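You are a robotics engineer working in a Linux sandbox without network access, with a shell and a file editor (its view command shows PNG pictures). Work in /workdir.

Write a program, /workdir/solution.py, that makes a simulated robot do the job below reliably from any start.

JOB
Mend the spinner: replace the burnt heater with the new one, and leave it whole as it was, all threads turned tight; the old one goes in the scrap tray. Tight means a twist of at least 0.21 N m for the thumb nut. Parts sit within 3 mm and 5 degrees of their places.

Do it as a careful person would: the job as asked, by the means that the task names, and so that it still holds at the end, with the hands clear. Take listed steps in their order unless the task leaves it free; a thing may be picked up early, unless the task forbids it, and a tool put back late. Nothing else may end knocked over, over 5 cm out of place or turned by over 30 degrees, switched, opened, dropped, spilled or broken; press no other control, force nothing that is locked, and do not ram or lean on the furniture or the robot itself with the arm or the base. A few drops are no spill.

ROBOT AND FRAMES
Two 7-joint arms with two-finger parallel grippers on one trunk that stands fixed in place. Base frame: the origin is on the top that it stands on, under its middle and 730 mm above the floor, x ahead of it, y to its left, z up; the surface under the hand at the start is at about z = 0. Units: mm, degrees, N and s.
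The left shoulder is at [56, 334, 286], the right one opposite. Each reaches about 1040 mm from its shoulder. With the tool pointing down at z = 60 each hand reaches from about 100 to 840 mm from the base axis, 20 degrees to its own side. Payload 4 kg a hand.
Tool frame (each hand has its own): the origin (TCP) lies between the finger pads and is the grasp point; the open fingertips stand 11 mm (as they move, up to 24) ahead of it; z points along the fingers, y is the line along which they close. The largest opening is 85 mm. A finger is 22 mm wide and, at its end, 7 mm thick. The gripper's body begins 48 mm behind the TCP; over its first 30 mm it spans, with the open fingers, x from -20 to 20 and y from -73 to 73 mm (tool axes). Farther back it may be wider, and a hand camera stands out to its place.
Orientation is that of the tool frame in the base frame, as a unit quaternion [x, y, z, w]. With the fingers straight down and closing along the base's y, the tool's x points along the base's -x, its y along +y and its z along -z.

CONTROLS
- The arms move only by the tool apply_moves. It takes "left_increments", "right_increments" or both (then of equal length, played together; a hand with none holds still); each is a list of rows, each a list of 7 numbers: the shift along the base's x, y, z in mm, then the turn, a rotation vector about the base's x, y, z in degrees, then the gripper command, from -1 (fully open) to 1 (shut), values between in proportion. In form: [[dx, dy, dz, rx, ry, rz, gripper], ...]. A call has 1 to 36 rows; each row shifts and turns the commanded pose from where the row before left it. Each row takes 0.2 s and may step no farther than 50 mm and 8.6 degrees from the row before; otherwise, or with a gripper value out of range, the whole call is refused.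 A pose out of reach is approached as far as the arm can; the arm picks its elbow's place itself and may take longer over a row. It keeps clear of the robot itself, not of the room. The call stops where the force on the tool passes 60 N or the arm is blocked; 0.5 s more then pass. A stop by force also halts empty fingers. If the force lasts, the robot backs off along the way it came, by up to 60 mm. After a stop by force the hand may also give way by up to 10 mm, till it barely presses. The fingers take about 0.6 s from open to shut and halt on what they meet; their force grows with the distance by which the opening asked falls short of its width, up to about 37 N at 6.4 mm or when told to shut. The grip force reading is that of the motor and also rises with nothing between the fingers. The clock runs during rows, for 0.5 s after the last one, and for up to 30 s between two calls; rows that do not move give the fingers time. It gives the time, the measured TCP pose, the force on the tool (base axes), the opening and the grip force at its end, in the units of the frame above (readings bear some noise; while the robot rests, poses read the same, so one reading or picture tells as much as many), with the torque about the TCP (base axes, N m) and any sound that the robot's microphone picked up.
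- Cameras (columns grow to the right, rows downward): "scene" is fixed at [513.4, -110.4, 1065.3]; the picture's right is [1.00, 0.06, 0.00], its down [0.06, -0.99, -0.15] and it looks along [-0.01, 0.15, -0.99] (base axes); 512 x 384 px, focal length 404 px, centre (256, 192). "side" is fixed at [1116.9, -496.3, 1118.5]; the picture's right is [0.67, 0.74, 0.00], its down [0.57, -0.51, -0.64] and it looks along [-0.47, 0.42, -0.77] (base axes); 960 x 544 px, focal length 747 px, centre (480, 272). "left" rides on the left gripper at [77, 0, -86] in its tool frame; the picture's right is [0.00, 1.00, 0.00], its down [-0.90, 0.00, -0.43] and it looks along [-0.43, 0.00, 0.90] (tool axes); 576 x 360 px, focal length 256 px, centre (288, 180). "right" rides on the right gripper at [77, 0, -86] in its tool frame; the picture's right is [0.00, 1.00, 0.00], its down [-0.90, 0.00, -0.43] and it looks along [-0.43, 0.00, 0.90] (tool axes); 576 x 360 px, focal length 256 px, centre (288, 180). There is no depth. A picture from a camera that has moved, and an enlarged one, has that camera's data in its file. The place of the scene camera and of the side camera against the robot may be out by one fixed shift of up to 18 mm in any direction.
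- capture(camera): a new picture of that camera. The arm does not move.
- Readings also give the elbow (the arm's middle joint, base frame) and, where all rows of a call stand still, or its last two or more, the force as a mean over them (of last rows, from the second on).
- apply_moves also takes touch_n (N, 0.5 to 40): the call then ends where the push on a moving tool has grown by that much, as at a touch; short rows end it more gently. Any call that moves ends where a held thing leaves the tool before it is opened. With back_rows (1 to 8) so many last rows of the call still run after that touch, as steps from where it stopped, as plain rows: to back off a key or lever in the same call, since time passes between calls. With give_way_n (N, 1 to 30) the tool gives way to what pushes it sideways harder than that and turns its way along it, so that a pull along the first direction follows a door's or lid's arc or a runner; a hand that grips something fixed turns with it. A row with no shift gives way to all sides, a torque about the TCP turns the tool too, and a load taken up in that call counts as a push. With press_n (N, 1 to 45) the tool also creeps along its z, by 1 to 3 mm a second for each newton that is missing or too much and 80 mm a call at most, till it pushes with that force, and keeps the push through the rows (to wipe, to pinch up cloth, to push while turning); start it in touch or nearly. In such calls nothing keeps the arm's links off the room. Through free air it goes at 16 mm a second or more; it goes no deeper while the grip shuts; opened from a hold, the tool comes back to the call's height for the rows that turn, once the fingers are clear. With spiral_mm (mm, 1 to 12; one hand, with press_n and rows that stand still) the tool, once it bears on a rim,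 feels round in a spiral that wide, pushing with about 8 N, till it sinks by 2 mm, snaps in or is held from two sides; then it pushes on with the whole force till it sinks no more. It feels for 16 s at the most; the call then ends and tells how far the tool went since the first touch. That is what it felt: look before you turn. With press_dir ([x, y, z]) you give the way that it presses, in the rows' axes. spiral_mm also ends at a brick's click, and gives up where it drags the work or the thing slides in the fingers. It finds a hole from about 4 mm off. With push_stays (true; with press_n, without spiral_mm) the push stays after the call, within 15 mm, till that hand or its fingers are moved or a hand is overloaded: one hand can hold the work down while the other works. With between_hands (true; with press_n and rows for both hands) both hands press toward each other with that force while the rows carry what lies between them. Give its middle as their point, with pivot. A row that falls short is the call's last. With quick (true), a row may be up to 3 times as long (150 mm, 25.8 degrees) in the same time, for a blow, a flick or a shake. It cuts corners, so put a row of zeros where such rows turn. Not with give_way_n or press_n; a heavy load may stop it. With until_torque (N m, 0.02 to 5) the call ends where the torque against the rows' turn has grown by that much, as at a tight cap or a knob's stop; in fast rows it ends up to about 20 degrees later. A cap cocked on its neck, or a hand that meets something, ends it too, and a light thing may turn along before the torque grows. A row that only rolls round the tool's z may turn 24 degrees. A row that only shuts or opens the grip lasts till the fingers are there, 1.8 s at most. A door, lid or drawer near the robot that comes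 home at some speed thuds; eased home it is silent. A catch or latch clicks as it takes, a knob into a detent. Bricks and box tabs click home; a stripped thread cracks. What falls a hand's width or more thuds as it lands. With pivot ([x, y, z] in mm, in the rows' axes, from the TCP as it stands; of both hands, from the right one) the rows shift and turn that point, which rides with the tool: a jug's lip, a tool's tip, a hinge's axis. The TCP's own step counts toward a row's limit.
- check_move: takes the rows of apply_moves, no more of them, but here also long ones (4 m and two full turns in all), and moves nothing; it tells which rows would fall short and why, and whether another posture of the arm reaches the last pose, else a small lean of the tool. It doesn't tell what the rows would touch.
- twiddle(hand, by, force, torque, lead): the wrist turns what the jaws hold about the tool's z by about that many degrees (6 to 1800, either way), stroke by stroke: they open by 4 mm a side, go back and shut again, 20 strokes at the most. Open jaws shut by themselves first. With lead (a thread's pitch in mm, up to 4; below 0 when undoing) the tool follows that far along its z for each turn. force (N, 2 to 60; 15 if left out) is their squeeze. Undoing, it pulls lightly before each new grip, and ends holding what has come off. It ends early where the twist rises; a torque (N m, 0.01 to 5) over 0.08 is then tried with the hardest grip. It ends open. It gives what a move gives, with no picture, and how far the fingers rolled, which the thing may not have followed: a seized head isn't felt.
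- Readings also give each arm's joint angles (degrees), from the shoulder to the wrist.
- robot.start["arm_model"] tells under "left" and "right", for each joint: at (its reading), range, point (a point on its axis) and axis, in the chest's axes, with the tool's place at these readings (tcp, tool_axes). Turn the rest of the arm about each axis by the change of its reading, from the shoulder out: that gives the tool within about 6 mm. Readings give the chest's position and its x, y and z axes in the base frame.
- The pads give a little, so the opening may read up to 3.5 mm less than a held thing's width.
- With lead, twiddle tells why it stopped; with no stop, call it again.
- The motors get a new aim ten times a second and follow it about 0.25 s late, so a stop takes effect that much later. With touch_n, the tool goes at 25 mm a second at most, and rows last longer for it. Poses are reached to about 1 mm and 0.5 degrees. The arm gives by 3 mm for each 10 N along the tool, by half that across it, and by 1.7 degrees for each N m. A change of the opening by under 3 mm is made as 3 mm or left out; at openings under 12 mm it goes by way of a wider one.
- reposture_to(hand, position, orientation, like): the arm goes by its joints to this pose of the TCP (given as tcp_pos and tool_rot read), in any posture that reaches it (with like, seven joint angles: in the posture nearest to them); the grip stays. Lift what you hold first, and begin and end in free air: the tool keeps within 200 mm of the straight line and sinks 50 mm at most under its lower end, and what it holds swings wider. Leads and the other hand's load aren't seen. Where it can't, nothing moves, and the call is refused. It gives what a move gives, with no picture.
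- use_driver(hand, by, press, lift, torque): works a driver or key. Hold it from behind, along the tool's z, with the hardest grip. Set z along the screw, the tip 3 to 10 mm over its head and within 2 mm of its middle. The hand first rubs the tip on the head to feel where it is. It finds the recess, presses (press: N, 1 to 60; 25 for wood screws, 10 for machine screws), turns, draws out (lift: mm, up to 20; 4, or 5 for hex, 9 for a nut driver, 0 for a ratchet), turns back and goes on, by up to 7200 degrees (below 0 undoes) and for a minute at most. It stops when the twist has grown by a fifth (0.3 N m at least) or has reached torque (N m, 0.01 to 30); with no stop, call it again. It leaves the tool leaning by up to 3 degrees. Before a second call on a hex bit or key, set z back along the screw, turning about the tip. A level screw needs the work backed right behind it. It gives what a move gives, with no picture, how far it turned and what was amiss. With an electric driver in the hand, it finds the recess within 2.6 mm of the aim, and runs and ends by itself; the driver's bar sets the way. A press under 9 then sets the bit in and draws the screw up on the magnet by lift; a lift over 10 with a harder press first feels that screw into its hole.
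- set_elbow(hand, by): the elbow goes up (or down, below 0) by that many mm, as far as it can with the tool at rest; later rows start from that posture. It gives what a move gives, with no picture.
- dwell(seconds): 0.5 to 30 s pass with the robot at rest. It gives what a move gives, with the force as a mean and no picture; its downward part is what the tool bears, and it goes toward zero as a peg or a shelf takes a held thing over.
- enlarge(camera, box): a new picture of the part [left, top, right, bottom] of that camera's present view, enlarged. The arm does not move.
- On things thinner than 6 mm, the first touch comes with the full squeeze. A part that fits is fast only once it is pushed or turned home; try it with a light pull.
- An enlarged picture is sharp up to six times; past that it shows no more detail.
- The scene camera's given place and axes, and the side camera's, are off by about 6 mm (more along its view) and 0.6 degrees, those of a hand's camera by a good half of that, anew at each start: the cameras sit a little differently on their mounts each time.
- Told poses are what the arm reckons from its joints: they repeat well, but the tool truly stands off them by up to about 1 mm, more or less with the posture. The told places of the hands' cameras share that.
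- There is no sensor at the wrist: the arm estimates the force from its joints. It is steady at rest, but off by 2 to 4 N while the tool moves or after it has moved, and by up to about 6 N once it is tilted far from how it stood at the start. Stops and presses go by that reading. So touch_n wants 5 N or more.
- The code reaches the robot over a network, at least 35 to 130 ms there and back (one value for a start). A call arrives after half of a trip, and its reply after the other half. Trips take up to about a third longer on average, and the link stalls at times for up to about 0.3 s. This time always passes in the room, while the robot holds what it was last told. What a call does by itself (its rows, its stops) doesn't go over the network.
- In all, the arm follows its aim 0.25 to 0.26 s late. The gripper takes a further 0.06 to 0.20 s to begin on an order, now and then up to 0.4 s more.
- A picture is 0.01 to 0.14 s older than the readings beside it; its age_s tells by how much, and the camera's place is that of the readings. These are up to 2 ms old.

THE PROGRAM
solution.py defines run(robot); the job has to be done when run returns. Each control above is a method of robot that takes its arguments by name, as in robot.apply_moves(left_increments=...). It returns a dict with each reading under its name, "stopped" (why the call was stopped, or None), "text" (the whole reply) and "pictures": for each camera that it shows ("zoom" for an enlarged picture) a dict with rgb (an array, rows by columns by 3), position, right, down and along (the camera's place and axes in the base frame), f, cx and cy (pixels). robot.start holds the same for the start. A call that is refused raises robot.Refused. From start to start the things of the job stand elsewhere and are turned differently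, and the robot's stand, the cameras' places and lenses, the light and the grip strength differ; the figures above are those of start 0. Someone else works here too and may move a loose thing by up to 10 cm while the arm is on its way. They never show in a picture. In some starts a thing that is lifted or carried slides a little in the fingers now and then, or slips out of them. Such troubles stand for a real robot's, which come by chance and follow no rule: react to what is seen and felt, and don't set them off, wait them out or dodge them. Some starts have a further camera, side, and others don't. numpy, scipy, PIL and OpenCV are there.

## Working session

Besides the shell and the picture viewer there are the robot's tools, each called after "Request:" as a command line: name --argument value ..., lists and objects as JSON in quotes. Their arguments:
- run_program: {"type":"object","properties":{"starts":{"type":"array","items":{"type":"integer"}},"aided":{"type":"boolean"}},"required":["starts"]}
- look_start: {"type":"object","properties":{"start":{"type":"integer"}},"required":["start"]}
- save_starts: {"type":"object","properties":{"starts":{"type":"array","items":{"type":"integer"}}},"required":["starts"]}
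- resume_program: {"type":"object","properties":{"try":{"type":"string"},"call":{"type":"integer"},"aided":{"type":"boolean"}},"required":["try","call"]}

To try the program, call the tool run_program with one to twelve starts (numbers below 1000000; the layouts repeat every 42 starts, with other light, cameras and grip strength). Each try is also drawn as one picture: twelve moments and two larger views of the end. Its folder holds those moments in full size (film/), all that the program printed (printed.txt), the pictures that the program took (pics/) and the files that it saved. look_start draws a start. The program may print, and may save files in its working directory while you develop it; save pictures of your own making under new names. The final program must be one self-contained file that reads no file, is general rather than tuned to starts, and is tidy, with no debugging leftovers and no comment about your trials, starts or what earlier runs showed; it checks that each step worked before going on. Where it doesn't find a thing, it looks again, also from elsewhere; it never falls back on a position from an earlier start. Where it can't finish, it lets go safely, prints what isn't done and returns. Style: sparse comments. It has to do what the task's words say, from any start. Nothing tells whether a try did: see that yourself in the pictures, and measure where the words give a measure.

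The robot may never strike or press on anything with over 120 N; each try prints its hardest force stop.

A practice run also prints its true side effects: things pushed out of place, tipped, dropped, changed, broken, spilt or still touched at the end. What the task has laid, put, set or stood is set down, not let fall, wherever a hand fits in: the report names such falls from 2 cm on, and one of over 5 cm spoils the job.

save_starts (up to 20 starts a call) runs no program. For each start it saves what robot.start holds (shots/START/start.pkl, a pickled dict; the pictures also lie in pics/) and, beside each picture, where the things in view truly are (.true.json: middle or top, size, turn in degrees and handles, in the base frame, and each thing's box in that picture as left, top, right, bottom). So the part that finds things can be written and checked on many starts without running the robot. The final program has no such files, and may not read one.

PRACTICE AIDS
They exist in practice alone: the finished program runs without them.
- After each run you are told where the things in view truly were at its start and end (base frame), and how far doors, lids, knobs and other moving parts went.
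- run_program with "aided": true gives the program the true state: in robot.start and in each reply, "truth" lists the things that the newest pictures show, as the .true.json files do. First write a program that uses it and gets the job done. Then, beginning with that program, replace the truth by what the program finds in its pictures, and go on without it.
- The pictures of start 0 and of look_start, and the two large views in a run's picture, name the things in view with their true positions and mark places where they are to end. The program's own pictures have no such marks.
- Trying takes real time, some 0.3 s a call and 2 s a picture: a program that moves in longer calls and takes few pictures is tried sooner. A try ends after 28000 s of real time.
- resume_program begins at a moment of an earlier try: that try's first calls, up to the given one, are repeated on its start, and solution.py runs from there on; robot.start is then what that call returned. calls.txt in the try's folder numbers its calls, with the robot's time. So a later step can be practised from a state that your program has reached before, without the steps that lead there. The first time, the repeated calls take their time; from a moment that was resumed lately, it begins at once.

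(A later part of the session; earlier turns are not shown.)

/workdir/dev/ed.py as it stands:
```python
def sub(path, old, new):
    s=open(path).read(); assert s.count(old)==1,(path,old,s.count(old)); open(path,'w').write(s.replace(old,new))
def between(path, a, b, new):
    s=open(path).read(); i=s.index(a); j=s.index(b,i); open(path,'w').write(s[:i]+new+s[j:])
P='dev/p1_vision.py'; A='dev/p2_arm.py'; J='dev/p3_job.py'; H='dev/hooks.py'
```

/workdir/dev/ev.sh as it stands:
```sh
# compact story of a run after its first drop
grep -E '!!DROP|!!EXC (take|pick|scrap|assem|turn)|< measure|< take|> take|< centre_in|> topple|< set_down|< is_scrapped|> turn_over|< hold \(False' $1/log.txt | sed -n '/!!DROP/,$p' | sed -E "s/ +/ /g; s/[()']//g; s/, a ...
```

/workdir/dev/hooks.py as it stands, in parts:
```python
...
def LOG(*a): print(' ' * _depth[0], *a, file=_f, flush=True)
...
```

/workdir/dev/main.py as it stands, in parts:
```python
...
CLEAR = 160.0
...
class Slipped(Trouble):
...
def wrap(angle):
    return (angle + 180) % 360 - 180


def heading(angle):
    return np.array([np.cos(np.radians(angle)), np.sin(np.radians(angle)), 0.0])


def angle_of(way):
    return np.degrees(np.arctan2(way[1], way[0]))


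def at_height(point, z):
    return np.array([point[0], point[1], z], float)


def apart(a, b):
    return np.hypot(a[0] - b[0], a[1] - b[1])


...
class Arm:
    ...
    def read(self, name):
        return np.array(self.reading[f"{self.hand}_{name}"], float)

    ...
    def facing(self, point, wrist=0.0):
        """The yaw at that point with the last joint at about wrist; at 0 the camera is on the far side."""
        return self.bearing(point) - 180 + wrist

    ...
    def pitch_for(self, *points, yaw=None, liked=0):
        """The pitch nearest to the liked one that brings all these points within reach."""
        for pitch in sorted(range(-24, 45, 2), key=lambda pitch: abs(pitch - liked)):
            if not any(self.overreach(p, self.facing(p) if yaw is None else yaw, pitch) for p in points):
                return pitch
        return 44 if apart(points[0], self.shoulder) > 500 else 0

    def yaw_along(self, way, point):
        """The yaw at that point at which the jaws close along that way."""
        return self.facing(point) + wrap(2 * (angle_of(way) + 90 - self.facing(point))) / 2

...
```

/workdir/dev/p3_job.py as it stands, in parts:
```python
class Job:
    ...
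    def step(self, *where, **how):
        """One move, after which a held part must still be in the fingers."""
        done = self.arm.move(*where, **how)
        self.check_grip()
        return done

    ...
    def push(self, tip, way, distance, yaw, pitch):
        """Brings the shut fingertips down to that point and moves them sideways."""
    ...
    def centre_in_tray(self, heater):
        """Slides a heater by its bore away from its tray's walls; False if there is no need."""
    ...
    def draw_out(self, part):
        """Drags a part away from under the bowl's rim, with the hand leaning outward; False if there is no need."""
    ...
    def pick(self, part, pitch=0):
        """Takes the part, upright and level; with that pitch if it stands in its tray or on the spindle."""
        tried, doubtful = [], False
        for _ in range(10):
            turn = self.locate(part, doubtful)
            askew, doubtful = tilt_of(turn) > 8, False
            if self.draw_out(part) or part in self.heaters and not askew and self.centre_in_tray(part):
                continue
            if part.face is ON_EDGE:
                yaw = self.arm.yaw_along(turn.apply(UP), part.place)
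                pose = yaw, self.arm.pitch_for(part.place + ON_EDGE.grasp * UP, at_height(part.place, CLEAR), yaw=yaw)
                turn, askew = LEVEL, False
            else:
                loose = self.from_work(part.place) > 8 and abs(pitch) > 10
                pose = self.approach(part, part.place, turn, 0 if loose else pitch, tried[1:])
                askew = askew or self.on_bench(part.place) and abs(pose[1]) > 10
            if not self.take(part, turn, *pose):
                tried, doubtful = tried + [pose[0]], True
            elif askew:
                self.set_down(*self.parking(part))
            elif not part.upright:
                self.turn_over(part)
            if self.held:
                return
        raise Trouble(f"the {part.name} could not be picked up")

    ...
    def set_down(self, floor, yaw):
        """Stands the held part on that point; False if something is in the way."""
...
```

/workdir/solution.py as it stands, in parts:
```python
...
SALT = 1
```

Request:
run_program --starts '[211,217,205,222]' --aided true

```text
start 211: the program ran to its end; ended at 756 s after 312 calls; force stops 0; side effects: maker burnt was dropped, not set down; picture: runs/036_start211/film.png
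truly, at the start (base frame, mm): hire floss maker middle [443.0, 4.0, 58.0], turned -22.0 degrees; new heater middle [168.0, 55.0, 17.0], turned 9.0 degrees; spinner lid middle [443.0, 4.0, 92.0], turned -22.0 degrees; thumb nut middle [443.0, 4.0, 114.0], turned -22.0 degrees; burnt heater middle [443.0, 4.0, 71.0], turned -22.0 degrees; scrap tray top [767.0, 19.0, 4.0], turned 7.0 degrees; favour jar lid middle [400.0, 315.0, 81.0], turned -180.0 degrees; favour jar middle [400.0, 315.0, 43.0], turned -180.0 degrees; kraft party bag middle [240.0, 315.0, 59.0]
truly, at the end (base frame, mm): hire floss maker middle [443.0, 5.0, 58.0], turned -22.0 degrees; new heater middle [168.0, 55.0, 17.0], turned 9.0 degrees; spinner lid middle [514.0, 17.0, 62.0], turned -54.0 degrees; thumb nut middle [444.0, 81.0, 58.0], turned 105.0 degrees; burnt heater middle [757.0, 59.0, 27.0], turned -19.0 degrees; scrap tray top [768.0, 19.0, 4.0], turned 8.0 degrees; scrap tray middle [768.0, 19.0, 11.0], turned 8.0 degrees; floss maker leaflet middle [750.0, 298.0, 133.0], turned 4.0 degrees; favour jar lid middle [400.0, 315.0, 81.0], turned -180.0 degrees; kraft party bag middle [240.0, 315.0, 59.0]; favour jar middle [400.0, 315.0, 43.0], turned -180.0 degrees
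the burnt heater slipped out of the fingers
Stopped: the burnt heater could not be picked up. Not done: put the burnt heater in the scrap tray; fit the new heater; put the lid on; screw the thumb nut tight; check the scrap tray.

start 217: the program ran to its end; ended at 864 s after 406 calls; force stops 0; side effects: none; picture: runs/036_start217/film.png
truly, at the start (base frame, mm): hire floss maker middle [336.0, -159.0, 58.0], turned -64.0 degrees; new heater middle [149.0, 118.0, 17.0], turned -60.0 degrees; spinner lid middle [336.0, -159.0, 92.0], turned -64.0 degrees; thumb nut middle [336.0, -159.0, 114.0], turned -64.0 degrees; burnt heater middle [336.0, -159.0, 71.0], turned -64.0 degrees; scrap tray top [623.0, -368.0, 4.0], turned -10.0 degrees; favour jar lid middle [506.0, 81.0, 81.0], turned 135.0 degrees; favour jar middle [506.0, 81.0, 43.0], turned 135.0 degrees; scrap tray middle [623.0, -368.0, 11.0], turned -10.0 degrees; kraft party bag middle [392.0, 194.0, 59.0]
truly, at the end (base frame, mm): hire floss maker middle [336.0, -159.0, 58.0], turned -64.0 degrees; new heater middle [336.0, -158.0, 71.0], turned -13.0 degrees; spinner lid middle [336.0, -159.0, 92.0], turned -75.0 degrees; thumb nut middle [336.0, -159.0, 113.0], turned -33.0 degrees; burnt heater middle [624.0, -369.0, 17.0], turned -139.0 degrees; scrap tray top [624.0, -369.0, 4.0], turned -10.0 degrees; scrap tray middle [624.0, -369.0, 11.0], turned -10.0 degrees; floss maker leaflet middle [739.0, -167.0, 133.0], turned -45.0 degrees
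the burnt heater slipped out of the fingers
the new heater slipped out of the fingers
The spinner is mended.

start 205: the program ran to its end; ended at 929 s after 417 calls; force stops 0; side effects: none; picture: runs/036_start205/film.png
truly, at the start (base frame, mm): hire floss maker middle [474.0, 17.0, 58.0], turned 15.0 degrees; new heater middle [148.0, 18.0, 17.0], turned -4.0 degrees; spinner lid middle [474.0, 17.0, 92.0], turned 15.0 degrees; thumb nut middle [474.0, 17.0, 114.0], turned 15.0 degrees; burnt heater middle [474.0, 17.0, 71.0], turned 15.0 degrees; scrap tray top [811.0, 109.0, 4.0], turned 16.0 degrees; favour jar lid middle [400.0, 315.0, 81.0], turned -180.0 degrees; favour jar middle [400.0, 315.0, 43.0], turned -180.0 degrees; kraft party bag middle [240.0, 315.0, 59.0]
truly, at the end (base frame, mm): hire floss maker middle [474.0, 17.0, 58.0], turned 15.0 degrees; new heater middle [474.0, 17.0, 71.0], turned -152.0 degrees; spinner lid middle [473.0, 17.0, 92.0], turned 1.0 degrees; thumb nut middle [474.0, 17.0, 113.0], turned 59.0 degrees; burnt heater middle [819.0, 108.0, 17.0], turned 83.0 degrees; scrap tray top [811.0, 109.0, 4.0], turned 16.0 degrees; scrap tray middle [811.0, 109.0, 11.0], turned 16.0 degrees; floss maker leaflet middle [779.0, 315.0, 133.0], turned 1.0 degrees; favour jar lid middle [400.0, 315.0, 81.0], turned -180.0 degrees; kraft party bag middle [240.0, 315.0, 59.0]; favour jar middle [400.0, 315.0, 43.0], turned -180.0 degrees
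truly, parts that move: second chair seat turns from 0 (shut) to 360 (open) degrees: 0 at the start, 0 to 0 on the way, 0 at the end
the burnt heater slipped out of the fingers
the new heater slipped out of the fingers
The spinner is mended.

start 222: the program ran to its end; ended at 1099 s after 470 calls; force stops 0; side effects: maker burnt was dropped, not set down; picture: runs/036_start222/film.png
truly, at the start (base frame, mm): hire floss maker middle [372.0, -43.0, 58.0], turned -5.0 degrees; new heater middle [93.0, 164.0, 17.0], turned 19.0 degrees; spinner lid middle [372.0, -43.0, 92.0], turned -5.0 degrees; thumb nut middle [372.0, -43.0, 114.0], turned -5.0 degrees; burnt heater middle [372.0, -43.0, 71.0], turned -5.0 degrees; scrap tray top [743.0, 58.0, 4.0], turned 25.0 degrees; favour jar lid middle [350.0, 315.0, 81.0], turned -180.0 degrees; favour jar middle [350.0, 315.0, 43.0], turned -180.0 degrees; kraft party bag middle [190.0, 315.0, 59.0]; floss maker leaflet middle [699.0, 300.0, 133.0], turned 1.0 degrees
truly, at the end (base frame, mm): hire floss maker middle [373.0, -43.0, 58.0], turned -5.0 degrees; new heater middle [373.0, -43.0, 71.0], turned -88.0 degrees; spinner lid middle [373.0, -43.0, 92.0], turned -17.0 degrees; thumb nut middle [373.0, -43.0, 113.0], turned 46.0 degrees; burnt heater middle [744.0, 58.0, 17.0], turned 99.0 degrees; scrap tray top [743.0, 58.0, 4.0], turned 25.0 degrees; scrap tray middle [743.0, 58.0, 11.0], turned 25.0 degrees; floss maker leaflet middle [699.0, 300.0, 133.0], turned 1.0 degrees; favour jar lid middle [350.0, 315.0, 81.0], turned -180.0 degrees; kraft party bag middle [190.0, 315.0, 59.0]; favour jar middle [350.0, 315.0, 43.0], turned -180.0 degrees
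the burnt heater slipped out of the fingers
the new heater slipped out of the fingers
The spinner is mended.
```

```bash
cd /workdir && sh dev/ev.sh runs/036_start211 70; echo; sh dev/ev.sh runs/036_start217 50; cat dev/hooks.py
```

```text
 !!DROP burnt heater r 309 of 324
 !!EXC scrap_old Slippedthe burnt heater slipped out of the fingers
 < measure None, T [757., 57., 40.], 22
 < edge None, T [[757., 57., 27.], 22, -20.0]
 < measure [757.1, 53.1, 39.2], tilt 22.5, T [757., 57., 40.], 22
 > take burnt heater -151.21248045992363 20
 < hold False, [4.6, -0. , 0.7], 20
 < take False
 < measure [757. , 53.1, 39.4], tilt 23.4, T [757., 58., 40.], 23
 > take burnt heater -151.2076818060446 20
 < hold False, [4.6, -0. , 0.7], 20
 < take False
 < measure [757. , 53.5, 39.8], tilt 23.5, T [757., 58., 40.], 23
 > take burnt heater -151.1822190027291 20
 < hold False, [4.6, -0. , 0.7], 20
 < take False
 < measure [757.2, 53.3, 39.4], tilt 23.4, T [757., 58., 40.], 23
 > take burnt heater -151.20014060429955 20
 < hold False, [4.6, -0. , 0.7], 20
 < take False
 < measure [757.2, 53.4, 39.2], tilt 23.6, T [757., 58., 40.], 23
 > take burnt heater -151.19377029122592 20
 < hold False, [4.6, -0. , 0.7], 20
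 < take False
 < measure [757.5, 53.4, 39.1], tilt 23.5, T [757., 58., 40.], 23
 > take burnt heater -151.20164251631542 20
 < hold False, [4.6, -0. , 0.7], 20
 < take False
 < measure [757.5, 53.5, 39.2], tilt 23.5, T [757., 58., 40.], 23
 > take burnt heater -151.20089713454334 20
 < hold False, [4.6, -0. , 0.7], 20
 < take False
 < measure [757.6, 53.4, 39.1], tilt 23.5, T [757., 58., 40.], 23
 > take burnt heater -151.20903892933563 20
 < hold False, [4.6, -0. , 0.7], 20
 < take False
 < measure [757.7, 53.7, 39.1], tilt 23.5, T [757., 59., 40.], 23
 > take burnt heater -151.19022474117702 20
 < hold False, [4.6, -0. , 0.7], 20
 < take False
 < measure [757.7, 54. , 39.6], tilt 23.5, T [757., 59., 40.], 23
 > take burnt heater -151.17435390591547 20
 < hold False, [4.6, -0. , 0.7], 20
 < take False
 !!EXC pick Troublethe burnt heater could not be picked up
 !!EXC scrap_old Troublethe burnt heater could not be picked up

 !!DROP burnt heater r 254 of 355
 !!EXC scrap_old Slippedthe burnt heater slipped out of the fingers
 < measure None, T [524., -210., 41.], 90
 < edge [524.1, -211.2, 30. ], axis 90, T [[524., -210., 28.], 90, 179.0]
 > take burnt heater -180.0 0
 < take True
 > turn_over burnt heater
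 < set_down True
 < measure [333.9, -236.9, 75. ], tilt 0.0, T [334., -237., 75.], 0
 < centre_in_tray False
 > take burnt heater -86.23130150783305 0
 < take True
 < set_down True
 < is_scrapped True
 < measure [149.7, 118.1, 30. ], tilt 0.0, T [149., 118., 30.], 0
 < centre_in_tray False
 > take new heater -101.32069545558011 0
 < take True
 !!DROP new heater r 273 of 332
 !!EXC assemble Slippedthe new heater slipped out of the fingers
 < measure None, T [162., 174., 30.], 180
 < edge None, T [[162., 174., 17.], 180, 24.0]
 < measure [162.4, 173.6, 30. ], tilt 0.0, T [162., 174., 30.], 180
 < centre_in_tray True
 < measure [154.2, 121.7, 30. ], tilt 0.0, T [154., 122., 30.], 180
 < centre_in_tray False
 > take new heater -101.78028068547475 0
 < take True
 < measure [336.3, -158.8, 84. ], tilt 0.0, T [336., -158., 84.], 180
   (x2)
 > take lid -168.92610974265463 0
 < take True
 < measure [336.5, -159.7, 105. ], tilt 0.0, T [336., -159., 105.], 0
   (x2)
 > take thumb nut -109.74207894075579 0
 < take True
 < measure [336.1, -159.3, 128. ], tilt 0.0, T [336. , -159. , 128.5], 0
   (x2)
 < is_scrapped True


# ---- dev hooks
import pickle, time, traceback, functools
np.set_printoptions(precision=1, suppress=True, linewidth=220)
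_f = open('log.txt', 'w'); _T = {}; _n = [0, 0]; _depth = [0]; _stack = []
def LOG(*a): print(' ' * _depth[0], *a, file=_f, flush=True)
_NAMES = {'thumb nut': 'thumb nut', 'lid': 'spinner lid', 'burnt heater': 'burnt heater', 'new heater': 'new heater'}
class Proxy:
    def __init__(self, robot): self.r = robot; self.start = robot.start; self.Refused = robot.Refused; self.t = 0; self.note(robot.start)
    def note(self, r):
        for t in r.get('truth') or []:
            c = np.array(t.get('centre', t.get('top'))); o = _T.get(t['name'])
            if o is not None and t['name'] not in _NAMES.values() and np.linalg.norm(c[:2] - o['c'][:2]) > 3: LOG('!!MOVED', t['name'], o['c'], c)
            _T[t['name']] = dict(t, c=c, n=_n[1])
    def __getattr__(self, name):
        def call(**k):
            r = getattr(self.r, name)(**k); _n[0] += 1
            if name in ('capture', 'enlarge'):
                _n[1] += 1; self.note(r); p = dict(list(r['pictures'].values())[0])
                p['rgb'] = np.asarray(p['rgb']); J = _job[0]
                pickle.dump(dict(pic=p, truth=r.get('truth'), mount=J.mount, shift=J.shift, machine=J.machine, stack=list(_stack), held=J.held and J.held.name, in_hand=J.in_hand), open('p%03d_%s.pkl' % (_n[1], _stack[-1] if _stack else ''), 'wb'))
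                LOG('pic', _n[1], k)
            elif name != 'dwell':
                extra = [l[:150] for l in r['text'].split('\n') if not l.startswith(('left_', 'chest', 'right_', 't:'))]
                rows = k.get('right_increments') or k.get('left_increments'); self.t = r['t']
                if 'left_increments' in k or k.get('hand') == 'left': r = dict(r); r0 = dict(r); name2 = 'LEFT'; r = {a.replace('left_', 'right_'): b for a, b in r.items() if not a.startswith('right_')}
                else: r0 = r; name2 = ''
                LOG('#%d t%.0f' % (_n[0], r['t']), name2 + name[:4], '' if not rows else '%d%s g%.2f' % (len(rows), np.sum(rows, 0)[:6], rows[-1][6]), {a: b for a, b in k.items() if 'incr' not in a and name[:4] != 'repo'} or '', '->', r['right_tcp_pos'], 'F', r['right_contact_force'], 'Mz', r['right_moment'][2], 'w', r['right_gripper_width'], r['right_grasp_force'], 'J', np.round(r['right_joint angles']).astype(int), extra or '')
                return r0
            return r
        return call
_job = [None]
def _truth(part):
    t = _T.get(_NAMES[part.name])
    return None if t is None else (t['c'] + [0, 0, part.height / 2], t.get('tilt'), 'age', _n[1] - t['n'])
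def _wrap(name):
    f = getattr(Job, name)
    def g(self, *a, **k):
        _job[0] = self; LOG('>', name, *[getattr(x, 'name', getattr(x, '__name__', x if not isinstance(x, (list, View, Rot)) else '')) for x in a]); _depth[0] += 1; _stack.append(name)
        try: r = f(self, *a, **k)
        except BaseException as e:
            LOG('!!EXC', name, repr(e)); raise
        finally: _depth[0] -= 1; _stack.pop()
        s = ''
        if name == 'measure': s = (None if r is None else (a[0].place, 'tilt %.1f' % (tilt_of(r) + 180 * (not a[0].upright))), 'TRUE', _truth(a[0]))
        elif name == 'measure_on_edge': s = (None if r is None else (a[0].place, 'axis %.0f' % angle_of(r.apply(UP))), 'TRUE', [_T.get(a[0].name, {}).get(k) for k in ('c', 'tilt', 'yaw')])
        elif name == 'edge_match': s = (r[0], '%.2f' % r[1], '%.0f' % angle_of(r[2].apply(UP)))
        elif name in ('see_machine', 'calibrate_camera', 'find_machine'): s = (self.machine, self.mount if name[0] == 'c' else '', 'TRUE', _T.get('hire floss maker', {}).get('c'))
        elif name == 'see_tray': s = (a[0].place, 'TRUE', _T.get(a[0].name, {}).get('c'))
        elif name == 'see_in_hand':
            t = _truth(self.held); s = (r, self.in_hand[0], '%.1f' % self.in_hand[1], 'TRUE', t and (self.arm.rot.inv().apply(t[0] - self.arm.read('tcp_pos')), t[1:]))
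        elif name == 'hold': s = (r, self.in_hand)
        elif not isinstance(r, (list, View, Rot)): s = r
        LOG('<', name, str(s).replace('array', '').replace('np.float64', ''))
        return r
    setattr(Job, name, g)
for _k in [k for k, v in vars(Job).items() if callable(v) and k not in ('__init__', 'snap', 'sweep', 'step', 'go', 'approach', 'resting_heights', 'pose_for', 'height_over', 'parking', 'room_views', 'candidates', 'retry', 'grip_nut', 'sight', 'check_grip', 'room_at', 'search_bowl', 'search_view', 'from_work', 'on_bench', 'look_down', 'overlook', 'push')]: _wrap(_k)
_q = [0]
def _wrapf(name, fmt):
    f = globals()[name]
    def g(*a, **k):
        _q[0] += 1
        try: r = f(*a, **k)
        finally: _q[0] -= 1
        if not _q[0]: LOG('.', name, fmt(r))
        return r
    globals()[name] = g
_mr = match_rings
def match_pose(view, rings, guess, reach, heights, turns=(LEVEL,), colour=None):
    r = max(((*_mr(view, rings, guess + h * UP, reach, turn, colour), turn) for h in heights for turn in turns), key=lambda found: found[1])
    LOG('. match_pose', len(heights) * len(turns), '%s %.2f tilt %.0f' % (r[0], r[1], tilt_of(r[2]))); return r
_wrapf('triangulate', str); _wrapf('fit_in_depth', lambda r: '%s seen %.2f' % r); _wrapf('match_rings', lambda r: '%s %.2f' % (r[0], r[1])); _wrapf('fit_rings', lambda r: '%s tilt %.1f seen %.2f' % (r[0], tilt_of(r[1]), r[2])); _wrapf('find_tray', lambda r: '%s %.2f' % r); _wrapf('find_patch', str); _wrapf('calibrate', lambda r: 'worst %.2f' % r[2])
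_run = run
def run(robot):
    try: _run(Proxy(robot))
    except Exception:
        LOG('!!CRASH', traceback.format_exc()); raise
```

View /workdir/runs/036_start211/film.png

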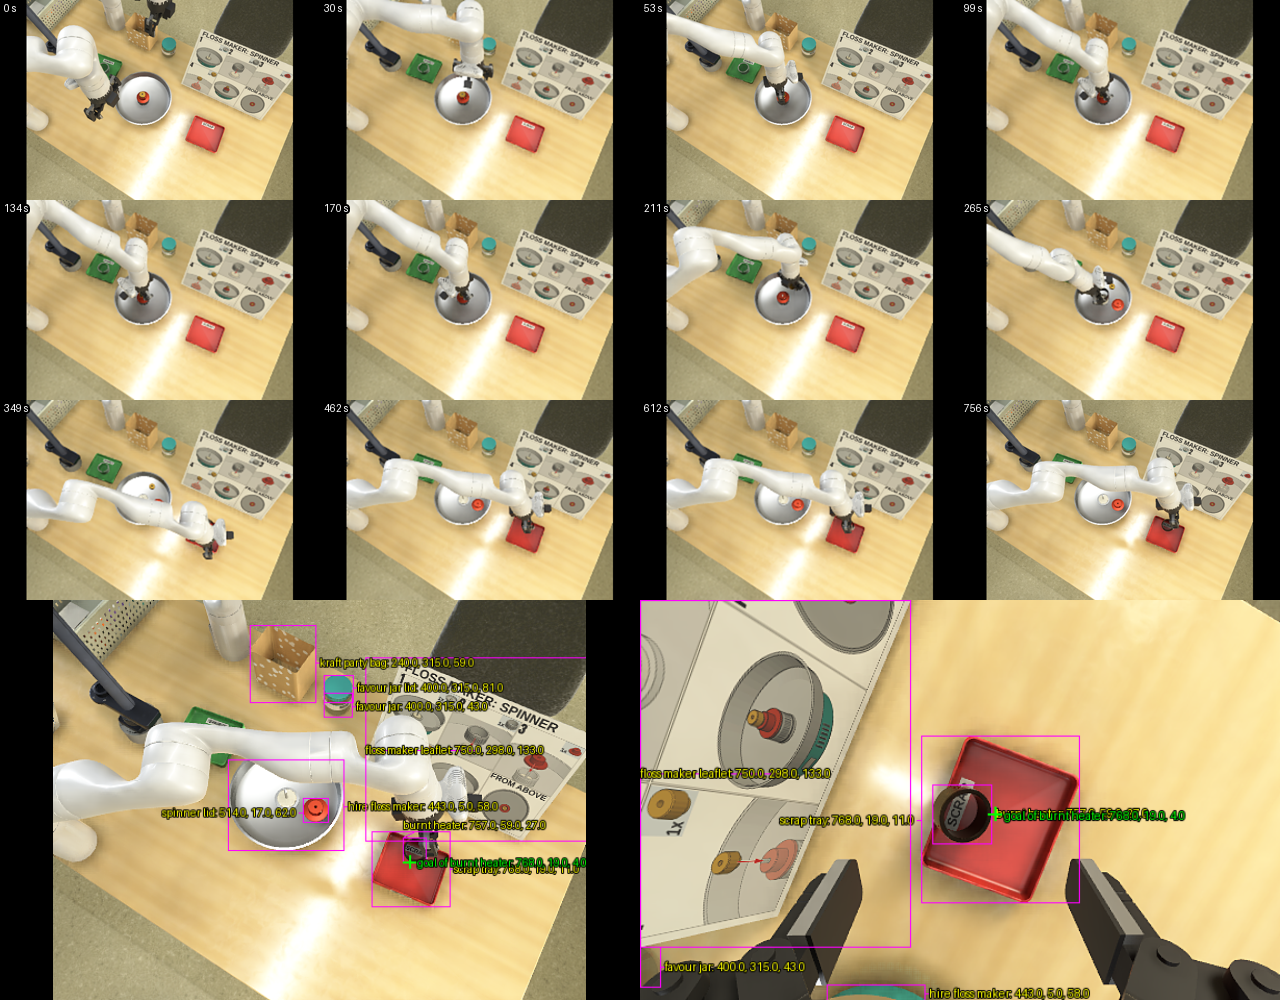

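```bash
cd /workdir && grep -n -A14 '> take burnt heater -151.212' runs/036_start211/log.txt | cut -c1-200 | head -30; sh dev/ev.sh runs/036_start222 30;  sh dev/ev.sh runs/036_start205 30
```

```text
 !!DROP burnt heater r 355 of 384
 !!EXC scrap_old Slippedthe burnt heater slipped out of the fingers
 < measure None, T [766., 25., 39.], 157
 < edge None, T [[766., 25., 26.], 157, 97.0]
 < measure [763.9, 29.7, 38.7], tilt 22.7, T [766., 25., 39.], 157
 > take burnt heater -152.93106249482042 20
 < hold False, [3.9, -0. , 0.4], 18
 < take False
 < measure [764.5, 30.5, 38.9], tilt 22.3, T [766., 26., 39.], 158
 > take burnt heater -152.9001759193121 20
 < hold False, [3.9, -0. , 0.4], 18
 < take False
 < measure [764.2, 29.1, 30. ], tilt 0.0, T [766., 26., 39.], 158
 < centre_in_tray True
 < measure [742.3, 57.8, 30. ], tilt 0.0, T [766., 26., 39.], 158
 < centre_in_tray False
 > take burnt heater -150.38693788842056 18
 < take True
 < set_down True
 < is_scrapped True
 < measure [93.8, 164.8, 30. ], tilt 0.0, T [93., 164., 30.], 0
 < centre_in_tray False
 > take new heater -93.91356376220548 0
 < take True
 !!DROP new heater r 131 of 349
 !!EXC assemble Slippedthe new heater slipped out of the fingers
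 < measure None, T [159., 98., 37.], 26
 < edge None, T [[159., 98., 24.], 26, -8.0]
 < measure None, T [159., 98., 37.], 26
 < edge None, T [[159., 98., 24.], 26, -8.0]
 !!DROP burnt heater r 258 of 348
 !!EXC scrap_old Slippedthe burnt heater slipped out of the fingers
 < measure None, T [626., 95., 26.], 180
 < edge None, T [[626., 95., 13.], 180, 100.0]
 < measure [624.4, 95.3, 26. ], tilt 0.0, T [626., 95., 26.], 180
 < centre_in_tray False
 > take burnt heater -143.00408120819588 4
 < take True
 < set_down True
 < is_scrapped True
 < measure [146.8, 17.3, 30. ], tilt 0.0, T [148., 18., 30.], 0
 < centre_in_tray False
 > take new heater -134.02361939121636 0
 < take True
 !!DROP new heater r 138 of 321
 !!EXC assemble Slippedthe new heater slipped out of the fingers
 < measure None, T [138., -7., 30.], 180
 < edge None, T [[138., -7., 17.], 180, -146.0]
 < measure None, T [138., -7., 30.], 180
 < edge None, T [[138., -7., 17.], 180, -146.0]
 < measure [136.8, -7.9, 30. ], tilt 0.0, T [138., -7., 30.], 180
 < centre_in_tray True
 < measure [141.7, 22.7, 30. ], tilt 0.0, T [143., 24., 30.], 180
 < centre_in_tray False
 > take new heater -133.03461732536414 0
 < take True
 < measure [472.5, 17.3, 84. ], tilt 0.0, T [474., 17., 84.], 180
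   (x2)
 > take lid -158.58401821341874 0
 < take True
```

```bash
cd /workdir && grep -A14 -m1 -E '> take burnt heater +-151.21' runs/036_start211/log.txt | cut -c1-220; grep -n 'take burnt' runs/036_start211/log.txt | head -3;  sh dev/ev.sh runs/036_start222 70 | tail -42
```

```text
   > take burnt heater  -151.21248045992363 20
    #150 t376 appl 1[0. 0. 0. 0. 0. 0.] g-0.73  -> [741.2, 44.3, 89.7] F [1.9, -0.3, 1.3] Mz 0.08 w 73.9 0.1 J [28 63 -4 46  4 52 -2] ["right joints allow a turn about the tool's z of: [190.0, -190.0]"]
    #151 t378 appl 2[ 0.  0. 71.  0.  0.  0.] g-0.73  -> [741.7, 44.2, 160.0] F [3.9, -0.1, 0.2] Mz -0.01 w 73.9 0.1 J [28 59 -4 40  4 61 -1] ["right joints allow a turn about the tool's z of: [190.0, -190.0]"]
    #152 t378 appl 1[10.9 11.5  0.   0.   0.   0. ] g-0.73  -> [751.8, 55.8, 160.1] F [2.9, 1.2, 0.4] Mz -0.02 w 73.9 0.1 J [28 63 -4 32  4 65 -2] ["right joints allow a turn about the tool's z of: [180.0, -190.0]"]
    #153 t382 appl 9[  0.1  -0.1 -80.6   0.    0.    0. ] g-0.73 {'touch_n': 12} -> [752.2, 55.5, 79.2] F [1.8, 0.6, 2.2] Mz 0.01 w 73.9 0.1 J [28 66 -3 40  4 54 -2] ["right joints allow a turn about the tool's z of: [19
    #154 t384 appl 8[  0.    0.1 -40.    0.    0.    0. ] g-0.73 {'touch_n': 8} -> [752.5, 56.1, 39.9] F [3.6, 0.1, 2.9] Mz 0.03 w 73.9 0.0 J [28 69 -3 41  4 50 -2] ["right joints allow a turn about the tool's z of: [190
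    > hold burnt heater [756.5  58.   40.2]
     #155 t386 appl 1[0. 0. 0. 0. 0. 0.] g1.00  -> [752.4, 56.3, 40.0] F [3.1, 0.4, 3.3] Mz 0.01 w 60.9 47.7 J [28 69 -3 41  4 50 -2] ["right joints allow a turn about the tool's z of: [190.0, -190.0]"]
     #156 t387 appl 1[0. 0. 0. 0. 0. 0.] g-1.00  -> [752.4, 56.2, 39.9] F [3.3, 0.2, 2.7] Mz 0.02 w 85.3 0.1 J [28 69 -3 41  4 50 -2] ["right joints allow a turn about the tool's z of: [190.0, -190.0]"]
    < hold (False, (([ 4.6, -0. ,  0.7]), 20))
    #157 t388 appl 2[ 0.   0.  49.9  0.   0.   0. ] g-1.00  -> [752.2, 55.8, 89.8] F [1.4, 1.4, -0.3] Mz -0.01 w 85.3 0.0 J [28 66 -3 39  4 55 -2] ["right joints allow a turn about the tool's z of: [190.0, -190.0]"]
   < take False
   > locate burnt heater True
    #158 t389 appl 1[0. 0. 0. 0. 0. 0.] g-1.00  -> [752.4, 55.8, 89.4] F [1.0, 1.5, -0.2] Mz -0.04 w 85.3 0.0 J [28 66 -3 39  4 55 -2] ["right joints allow a turn about the tool's z of: [190.0, -190.0]"]
    > measure burnt heater [757.1  53.1  39.2]
224:   > take burnt heater  -138.75862788659927 20
306:   > take burnt heater  -151.21248045992363 20
340:   > take burnt heater  -151.2076818060446 20
 > take burnt heater -152.9001759193121 20
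 < hold False, [3.9, -0. , 0.4], 18
 < take False
 < measure [764.2, 29.1, 30. ], tilt 0.0, T [766., 26., 39.], 158
 < centre_in_tray True
 < measure [742.3, 57.8, 30. ], tilt 0.0, T [766., 26., 39.], 158
 < centre_in_tray False
 > take burnt heater -150.38693788842056 18
 < take True
 < set_down True
 < is_scrapped True
 < measure [93.8, 164.8, 30. ], tilt 0.0, T [93., 164., 30.], 0
 < centre_in_tray False
 > take new heater -93.91356376220548 0
 < take True
 !!DROP new heater r 131 of 349
 !!EXC assemble Slippedthe new heater slipped out of the fingers
 < measure None, T [159., 98., 37.], 26
 < edge None, T [[159., 98., 24.], 26, -8.0]
 < measure None, T [159., 98., 37.], 26
 < edge None, T [[159., 98., 24.], 26, -8.0]
 < measure None, T [159., 98., 37.], 26
 < edge None, T [[159., 98., 24.], 26, -8.0]
 < measure [161.5, 94.5, 36.2], tilt 24.1, T [159., 98., 37.], 26
 > take new heater -58.45111882142997 0
 < take True
 < set_down True
 < measure [417.8, -102.3, 75. ], tilt 0.0, T [418., -102., 75.], 0
 < centre_in_tray False
 > take new heater -237.52431822223176 0
 < take True
 < measure [372.9, -44.3, 84. ], tilt 0.0, T [372., -44., 84.], 0
   (x2)
 > take lid -157.02060392804526 0
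 < take True
 < measure [373.9, -43.4, 105. ], tilt 0.0, T [373., -43., 105.], 0
   (x2)
 > take thumb nut -100.86345171673366 0
 < take True
 < measure [373. , -43.9, 128. ], tilt 0.0, T [372. , -43. , 128.5], 0
   (x2)
 < is_scrapped True
```

```bash
cd /workdir && python3 - <<'E'
exec(open('dev/ed.py').read())
sub(J,'''            if self.draw_out(part) or part in self.heaters and not askew and self.centre_in_tray(part):
''','''            if self.draw_out(part) or part in self.heaters and (tried or not askew) and self.centre_in_tray(part):
''')
E
cat > dev/under.py <<'E'


# ---- dev: set each heater on the bench beside the bowl and shove it under the rim, to practise the recovery
_plan = {'burnt heater', 'new heater'}
_go = Job.go
def _go2(self, pos, yaw, pitch=0.0, clear=CLEAR):
    part, arm = self.held, self.arm
    if part and part.name in _plan and arm.hand == 'right' and apart(pos, arm.pos) > 180:
        _plan.remove(part.name)
        tray = self.scrap if part is self.old else self.spares
        way = heading(angle_of(tray.place - self.machine) + SALT)
        spot = at_height(self.machine + 200 * way, 0)
        y = arm.facing(spot, wrap(angle_of(way) - arm.facing(spot)))
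        self.in_hand = self.in_hand[0], arm.pitch
        self.set_down(spot, arm.yaw_along(heading(angle_of(way) + 90), spot))
        tip = at_height(self.machine + 245 * way, 12)
        p = arm.pitch_for(tip, at_height(tip, CLEAR), yaw=y, liked=32)
        self.push(tip, -way, 88, y, p)
        LOG('!!DROP', part.name, 'pitch', p)
        self.step(at_height(arm.pos + 30 * way, CLEAR))
        part.place = at_height(self.machine + 140 * way, 26)
        raise Slipped('shoved')
    return _go(self, pos, yaw, pitch, clear)
Job.go = _go2
E
cat dev/p1_vision.py dev/p2_arm.py dev/p3_job.py > dev/main.py; (cat dev/main.py dev/hooks.py dev/under.py; echo "SALT = -25") > solution.py; python3 -m py_compile solution.py
```

```text
(no output)
```

Request:
run_program --starts '[211,217,222]' --aided true

```text
start 211: the program ran to its end; ended at 958 s after 310 calls; force stops 0; side effects: none; picture: runs/037_start211/film.png
truly, at the start (base frame, mm): hire floss maker middle [443.0, 4.0, 58.0], turned -22.0 degrees; new heater middle [168.0, 55.0, 17.0], turned 9.0 degrees; spinner lid middle [443.0, 4.0, 92.0], turned -22.0 degrees; thumb nut middle [443.0, 4.0, 114.0], turned -22.0 degrees; burnt heater middle [443.0, 4.0, 71.0], turned -22.0 degrees; scrap tray top [767.0, 19.0, 4.0], turned 7.0 degrees; favour jar lid middle [400.0, 315.0, 81.0], turned -180.0 degrees; favour jar middle [400.0, 315.0, 43.0], turned -180.0 degrees; kraft party bag middle [240.0, 315.0, 59.0]
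truly, at the end (base frame, mm): hire floss maker middle [443.0, 4.0, 58.0], turned -22.0 degrees; new heater middle [168.0, 55.0, 17.0], turned 9.0 degrees; spinner lid middle [514.0, 16.0, 62.0], turned -54.0 degrees; thumb nut middle [444.0, 80.0, 58.0], turned 105.0 degrees; burnt heater middle [557.0, -39.0, 13.0], turned -97.0 degrees; scrap tray top [767.0, 19.0, 4.0], turned 7.0 degrees; scrap tray middle [767.0, 19.0, 11.0], turned 7.0 degrees; favour jar lid middle [400.0, 315.0, 81.0], turned -180.0 degrees; kraft party bag middle [240.0, 315.0, 59.0]; favour jar middle [400.0, 315.0, 43.0], turned -180.0 degrees; floss maker leaflet middle [750.0, 298.0, 133.0], turned 4.0 degrees
shoved
Stopped: the burnt heater was not found. Not done: put the burnt heater in the scrap tray; fit the new heater; put the lid on; screw the thumb nut tight; check the scrap tray.

start 217: the program ran to its end; ended at 1094 s after 320 calls; force stops 0; side effects: none; picture: runs/037_start217/film.png
truly, at the start (base frame, mm): hire floss maker middle [336.0, -159.0, 58.0], turned -64.0 degrees; new heater middle [149.0, 118.0, 17.0], turned -60.0 degrees; spinner lid middle [336.0, -159.0, 92.0], turned -64.0 degrees; thumb nut middle [336.0, -159.0, 114.0], turned -64.0 degrees; burnt heater middle [336.0, -159.0, 71.0], turned -64.0 degrees; scrap tray top [623.0, -368.0, 4.0], turned -10.0 degrees; favour jar lid middle [506.0, 81.0, 81.0], turned 135.0 degrees; favour jar middle [506.0, 81.0, 43.0], turned 135.0 degrees; scrap tray middle [623.0, -368.0, 11.0], turned -10.0 degrees; kraft party bag middle [392.0, 194.0, 59.0]
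truly, at the end (base frame, mm): hire floss maker middle [336.0, -159.0, 58.0], turned -64.0 degrees; new heater middle [149.0, 118.0, 17.0], turned -60.0 degrees; spinner lid middle [408.0, -159.0, 62.0], turned -96.0 degrees; thumb nut middle [350.0, -84.0, 58.0], turned 65.0 degrees; burnt heater middle [394.0, -266.0, 13.0], turned -167.0 degrees; scrap tray top [623.0, -368.0, 4.0], turned -10.0 degrees; scrap tray middle [623.0, -368.0, 11.0], turned -10.0 degrees; floss maker leaflet middle [739.0, -167.0, 133.0], turned -45.0 degrees; favour jar lid middle [506.0, 81.0, 81.0], turned 135.0 degrees
shoved
Stopped: the burnt heater was not found. Not done: put the burnt heater in the scrap tray; fit the new heater; put the lid on; screw the thumb nut tight; check the scrap tray.

start 222: the program ran to its end; ended at 778 s after 266 calls; force stops 0; side effects: none; picture: runs/037_start222/film.png
truly, at the start (base frame, mm): hire floss maker middle [372.0, -43.0, 58.0], turned -5.0 degrees; new heater middle [93.0, 164.0, 17.0], turned 19.0 degrees; spinner lid middle [372.0, -43.0, 92.0], turned -5.0 degrees; thumb nut middle [372.0, -43.0, 114.0], turned -5.0 degrees; burnt heater middle [372.0, -43.0, 71.0], turned -5.0 degrees; scrap tray top [743.0, 58.0, 4.0], turned 25.0 degrees; favour jar lid middle [350.0, 315.0, 81.0], turned -180.0 degrees; favour jar middle [350.0, 315.0, 43.0], turned -180.0 degrees; kraft party bag middle [190.0, 315.0, 59.0]; floss maker leaflet middle [699.0, 300.0, 133.0], turned 1.0 degrees
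truly, at the end (base frame, mm): hire floss maker middle [372.0, -43.0, 58.0], turned -5.0 degrees; new heater middle [93.0, 164.0, 17.0], turned 19.0 degrees; spinner lid middle [443.0, -30.0, 62.0], turned -37.0 degrees; thumb nut middle [372.0, 33.0, 58.0], turned 135.0 degrees; burnt heater middle [492.0, -63.0, 13.0], turned -55.0 degrees; scrap tray top [743.0, 58.0, 4.0], turned 25.0 degrees; favour jar lid middle [350.0, 315.0, 81.0], turned -180.0 degrees; scrap tray middle [743.0, 58.0, 11.0], turned 25.0 degrees; kraft party bag middle [190.0, 315.0, 59.0]; favour jar middle [350.0, 315.0, 43.0], turned -180.0 degrees
shoved
Stopped: the burnt heater was not found. Not done: put the burnt heater in the scrap tray; fit the new heater; put the lid on; screw the thumb nut tight; check the scrap tray.
```

```bash
cd /workdir && sed -n '/!!DROP/,$p' runs/037_start217/log.txt | grep -vE '^\s*#' | cut -c1-150 | head -90; ls runs/037_start217/*.pkl | wc -l
```

```text
   !!DROP burnt heater pitch 32
   !!EXC set_down Slipped('shoved')
  !!EXC scrap_old Slipped('shoved')
 > scrap_old
  > see_tray scrap tray
   pic 21 {'camera': 'right'}
   . find_tray [ 622.9 -368.8    4. ] 0.98
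  < see_tray (([ 622.9, -368.8,    4. ]), 'TRUE', ([ 623., -368.,   11.]))
  > pick burnt heater 0
   > locate burnt heater False
    > measure burnt heater [ 403.5 -281.9   26. ]
     pic 22 {'camera': 'right', 'box': [65, 41, 277, 173]}
     . match_pose 1 [ 394.8 -265.7   26. ] 0.37 tilt 0
     . fit_rings [ 394.3 -266.3   26.9] tilt 0.3 seen 0.53
     . match_pose 9 [ 394.8 -265.7   26. ] 0.37 tilt 0
     . fit_rings [ 394.3 -266.3   26.9] tilt 0.3 seen 0.53
     . match_pose 360 [ 391.9 -274.4   31.5] 0.34 tilt 12
     . fit_rings [ 390.8 -278.4   37.5] tilt 9.3 seen 0.30
     pic 23 {'camera': 'right', 'box': [149, 106, 431, 282]}
     . match_pose 1 [ 394.3 -265.7   26.9] 0.14 tilt 0
     . fit_rings [ 394.1 -265.8   26.1] tilt 0.3 seen 0.41
     . match_pose 9 [ 394.3 -266.3   20.9] 0.15 tilt 0
     . fit_rings [ 394.1 -265.8   25.6] tilt 0.2 seen 0.42
     . match_pose 360 [ 401.7 -278.     3. ] 0.16 tilt 60
     . fit_rings [ 401.  -276.6   -1.1] tilt 57.0 seen 0.24
     pic 24 {'camera': 'right', 'box': [96, 142, 278, 256]}
     . match_pose 1 [ 394.3 -265.7   26.9] 0.06 tilt 0
     . fit_rings [ 392.5 -266.9   21.9] tilt 3.9 seen 0.30
     . match_pose 9 [ 390.5 -268.8   14.9] 0.07 tilt 0
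     . fit_rings [ 391.6 -267.3   18.3] tilt 3.6 seen 0.25
     . match_pose 360 [ 408.5 -274.2   34.8] 0.10 tilt 60
     . fit_rings [ 409.2 -273.9   35.9] tilt 61.0 seen 0.23
    < measure (None, 'TRUE', (([ 394., -266.,   26.]), 0, 'age', 0))
    > measure_on_edge burnt heater [ 403.5 -281.9   26. ]
     pic 25 {'camera': 'right', 'box': [113, 66, 464, 286]}
     > edge_match burnt heater  [ 403.5 -281.9   26. ] 120
     < edge_match (([ 305.5, -172.9,   77. ]), '0.11', '95')
    < measure_on_edge (None, 'TRUE', [([ 394., -266.,   13.]), 0, -167.0])
    > see_machine
     pic 26 {'camera': 'right'}
     . match_rings [ 336.2 -159.1    0. ] 0.66
     . fit_rings [ 336.6 -158.8    0. ] tilt 0.0 seen 0.74
    < see_machine (([ 336.6, -158.8,    0. ]), '', 'TRUE', ([ 336., -159.,   58.]))
    pic 27 {'camera': 'right', 'box': [63, 0, 514, 281]}
    . find_patch (None, None)
    pic 28 {'camera': 'right'}
    . match_rings [ 292.1 -430.    75. ] 0.13
    . match_rings [ 297.7 -424.4   84. ] 0.13
    . match_rings [ 395.4 -265.1   30. ] 0.19
    > edge_match burnt heater  [ 403.5 -281.9   26. ] 150
    < edge_match (([ 405.5, -276.9,   30. ]), '0.16', '125')
    pic 29 {'camera': 'right'}
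    . match_rings [ 407.5 -164.9   75. ] 0.12
    . match_rings [ 407.5 -165.9   84. ] 0.13
    . match_rings [ 416.5 -159.9   30. ] 0.11
    > edge_match burnt heater  [ 403.5 -281.9   26. ] 250
    < edge_match (([ 210.1, -530.2,   30. ]), '0.03', '125')
    pic 30 {'camera': 'right'}
    . match_rings [546.5 -32.9  75. ] 0.18
    . match_rings [546.5 -30.9  84. ] 0.18
    . match_rings [ 394.5 -265.9   30. ] 0.19
    > edge_match burnt heater  [ 403.5 -281.9   26. ] 250
    < edge_match (([ 398.5, -280.2,   30. ]), '0.17', '105')
    > see_machine
     pic 31 {'camera': 'right'}
     . match_rings [ 336.6 -155.9    0. ] 0.60
     . fit_rings [ 336.3 -159.1    0. ] tilt 0.0 seen 0.64
    < see_machine (([ 336.3, -159.1,    0. ]), '', 'TRUE', ([ 336., -159.,   58.]))
    pic 32 {'camera': 'right', 'box': [63, 0, 514, 281]}
    . find_patch (None, None)
    pic 33 {'camera': 'scene'}
    pic 34 {'camera': 'side'}
    . match_rings [158.4  99.4  75. ] 0.26
    . match_rings [158.4  95.8  84. ] 0.26
    . match_rings [153. 112.  30.] 0.25
    > edge_match burnt heater  [450. -50.   0.] 450
    < edge_match (([39., 16., 30.]), '0.31', '85')
    > measure burnt heater [39. 16. 30.]
     pic 35 {'camera': 'right', 'box': [63, 43, 277, 177]}
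     . match_pose 1 [43.4  4.8 30. ] 0.06 tilt 0
     . fit_rings [49.1  1.9 37.6] tilt 3.1 seen 0.15
     . match_pose 9 [36.5 -0.8 66. ] 0.14 tilt 0
     . fit_rings [38.9 -1.4 69. ] tilt 0.9 seen 0.20
     . match_pose 360 [20.5 -0.9 63.6] 0.17 tilt 12
     . fit_rings [21.9 -1.2 65.3] tilt 11.6 seen 0.19
     !!MOVED fruit chew bar [-278.  185.   10.] [-315.  216.   10.]
     !!MOVED fruit chew bar [-315.  216.   10.] [-355.  107.   10.]
     pic 36 {'camera': 'right', 'box': [147, 98, 432, 276]}
     . match_pose 1 [47.1  2.9 30. ] 0.04 tilt 0
     . fit_rings [48.   3.6 31. ] tilt 3.7 seen 0.12
73
```

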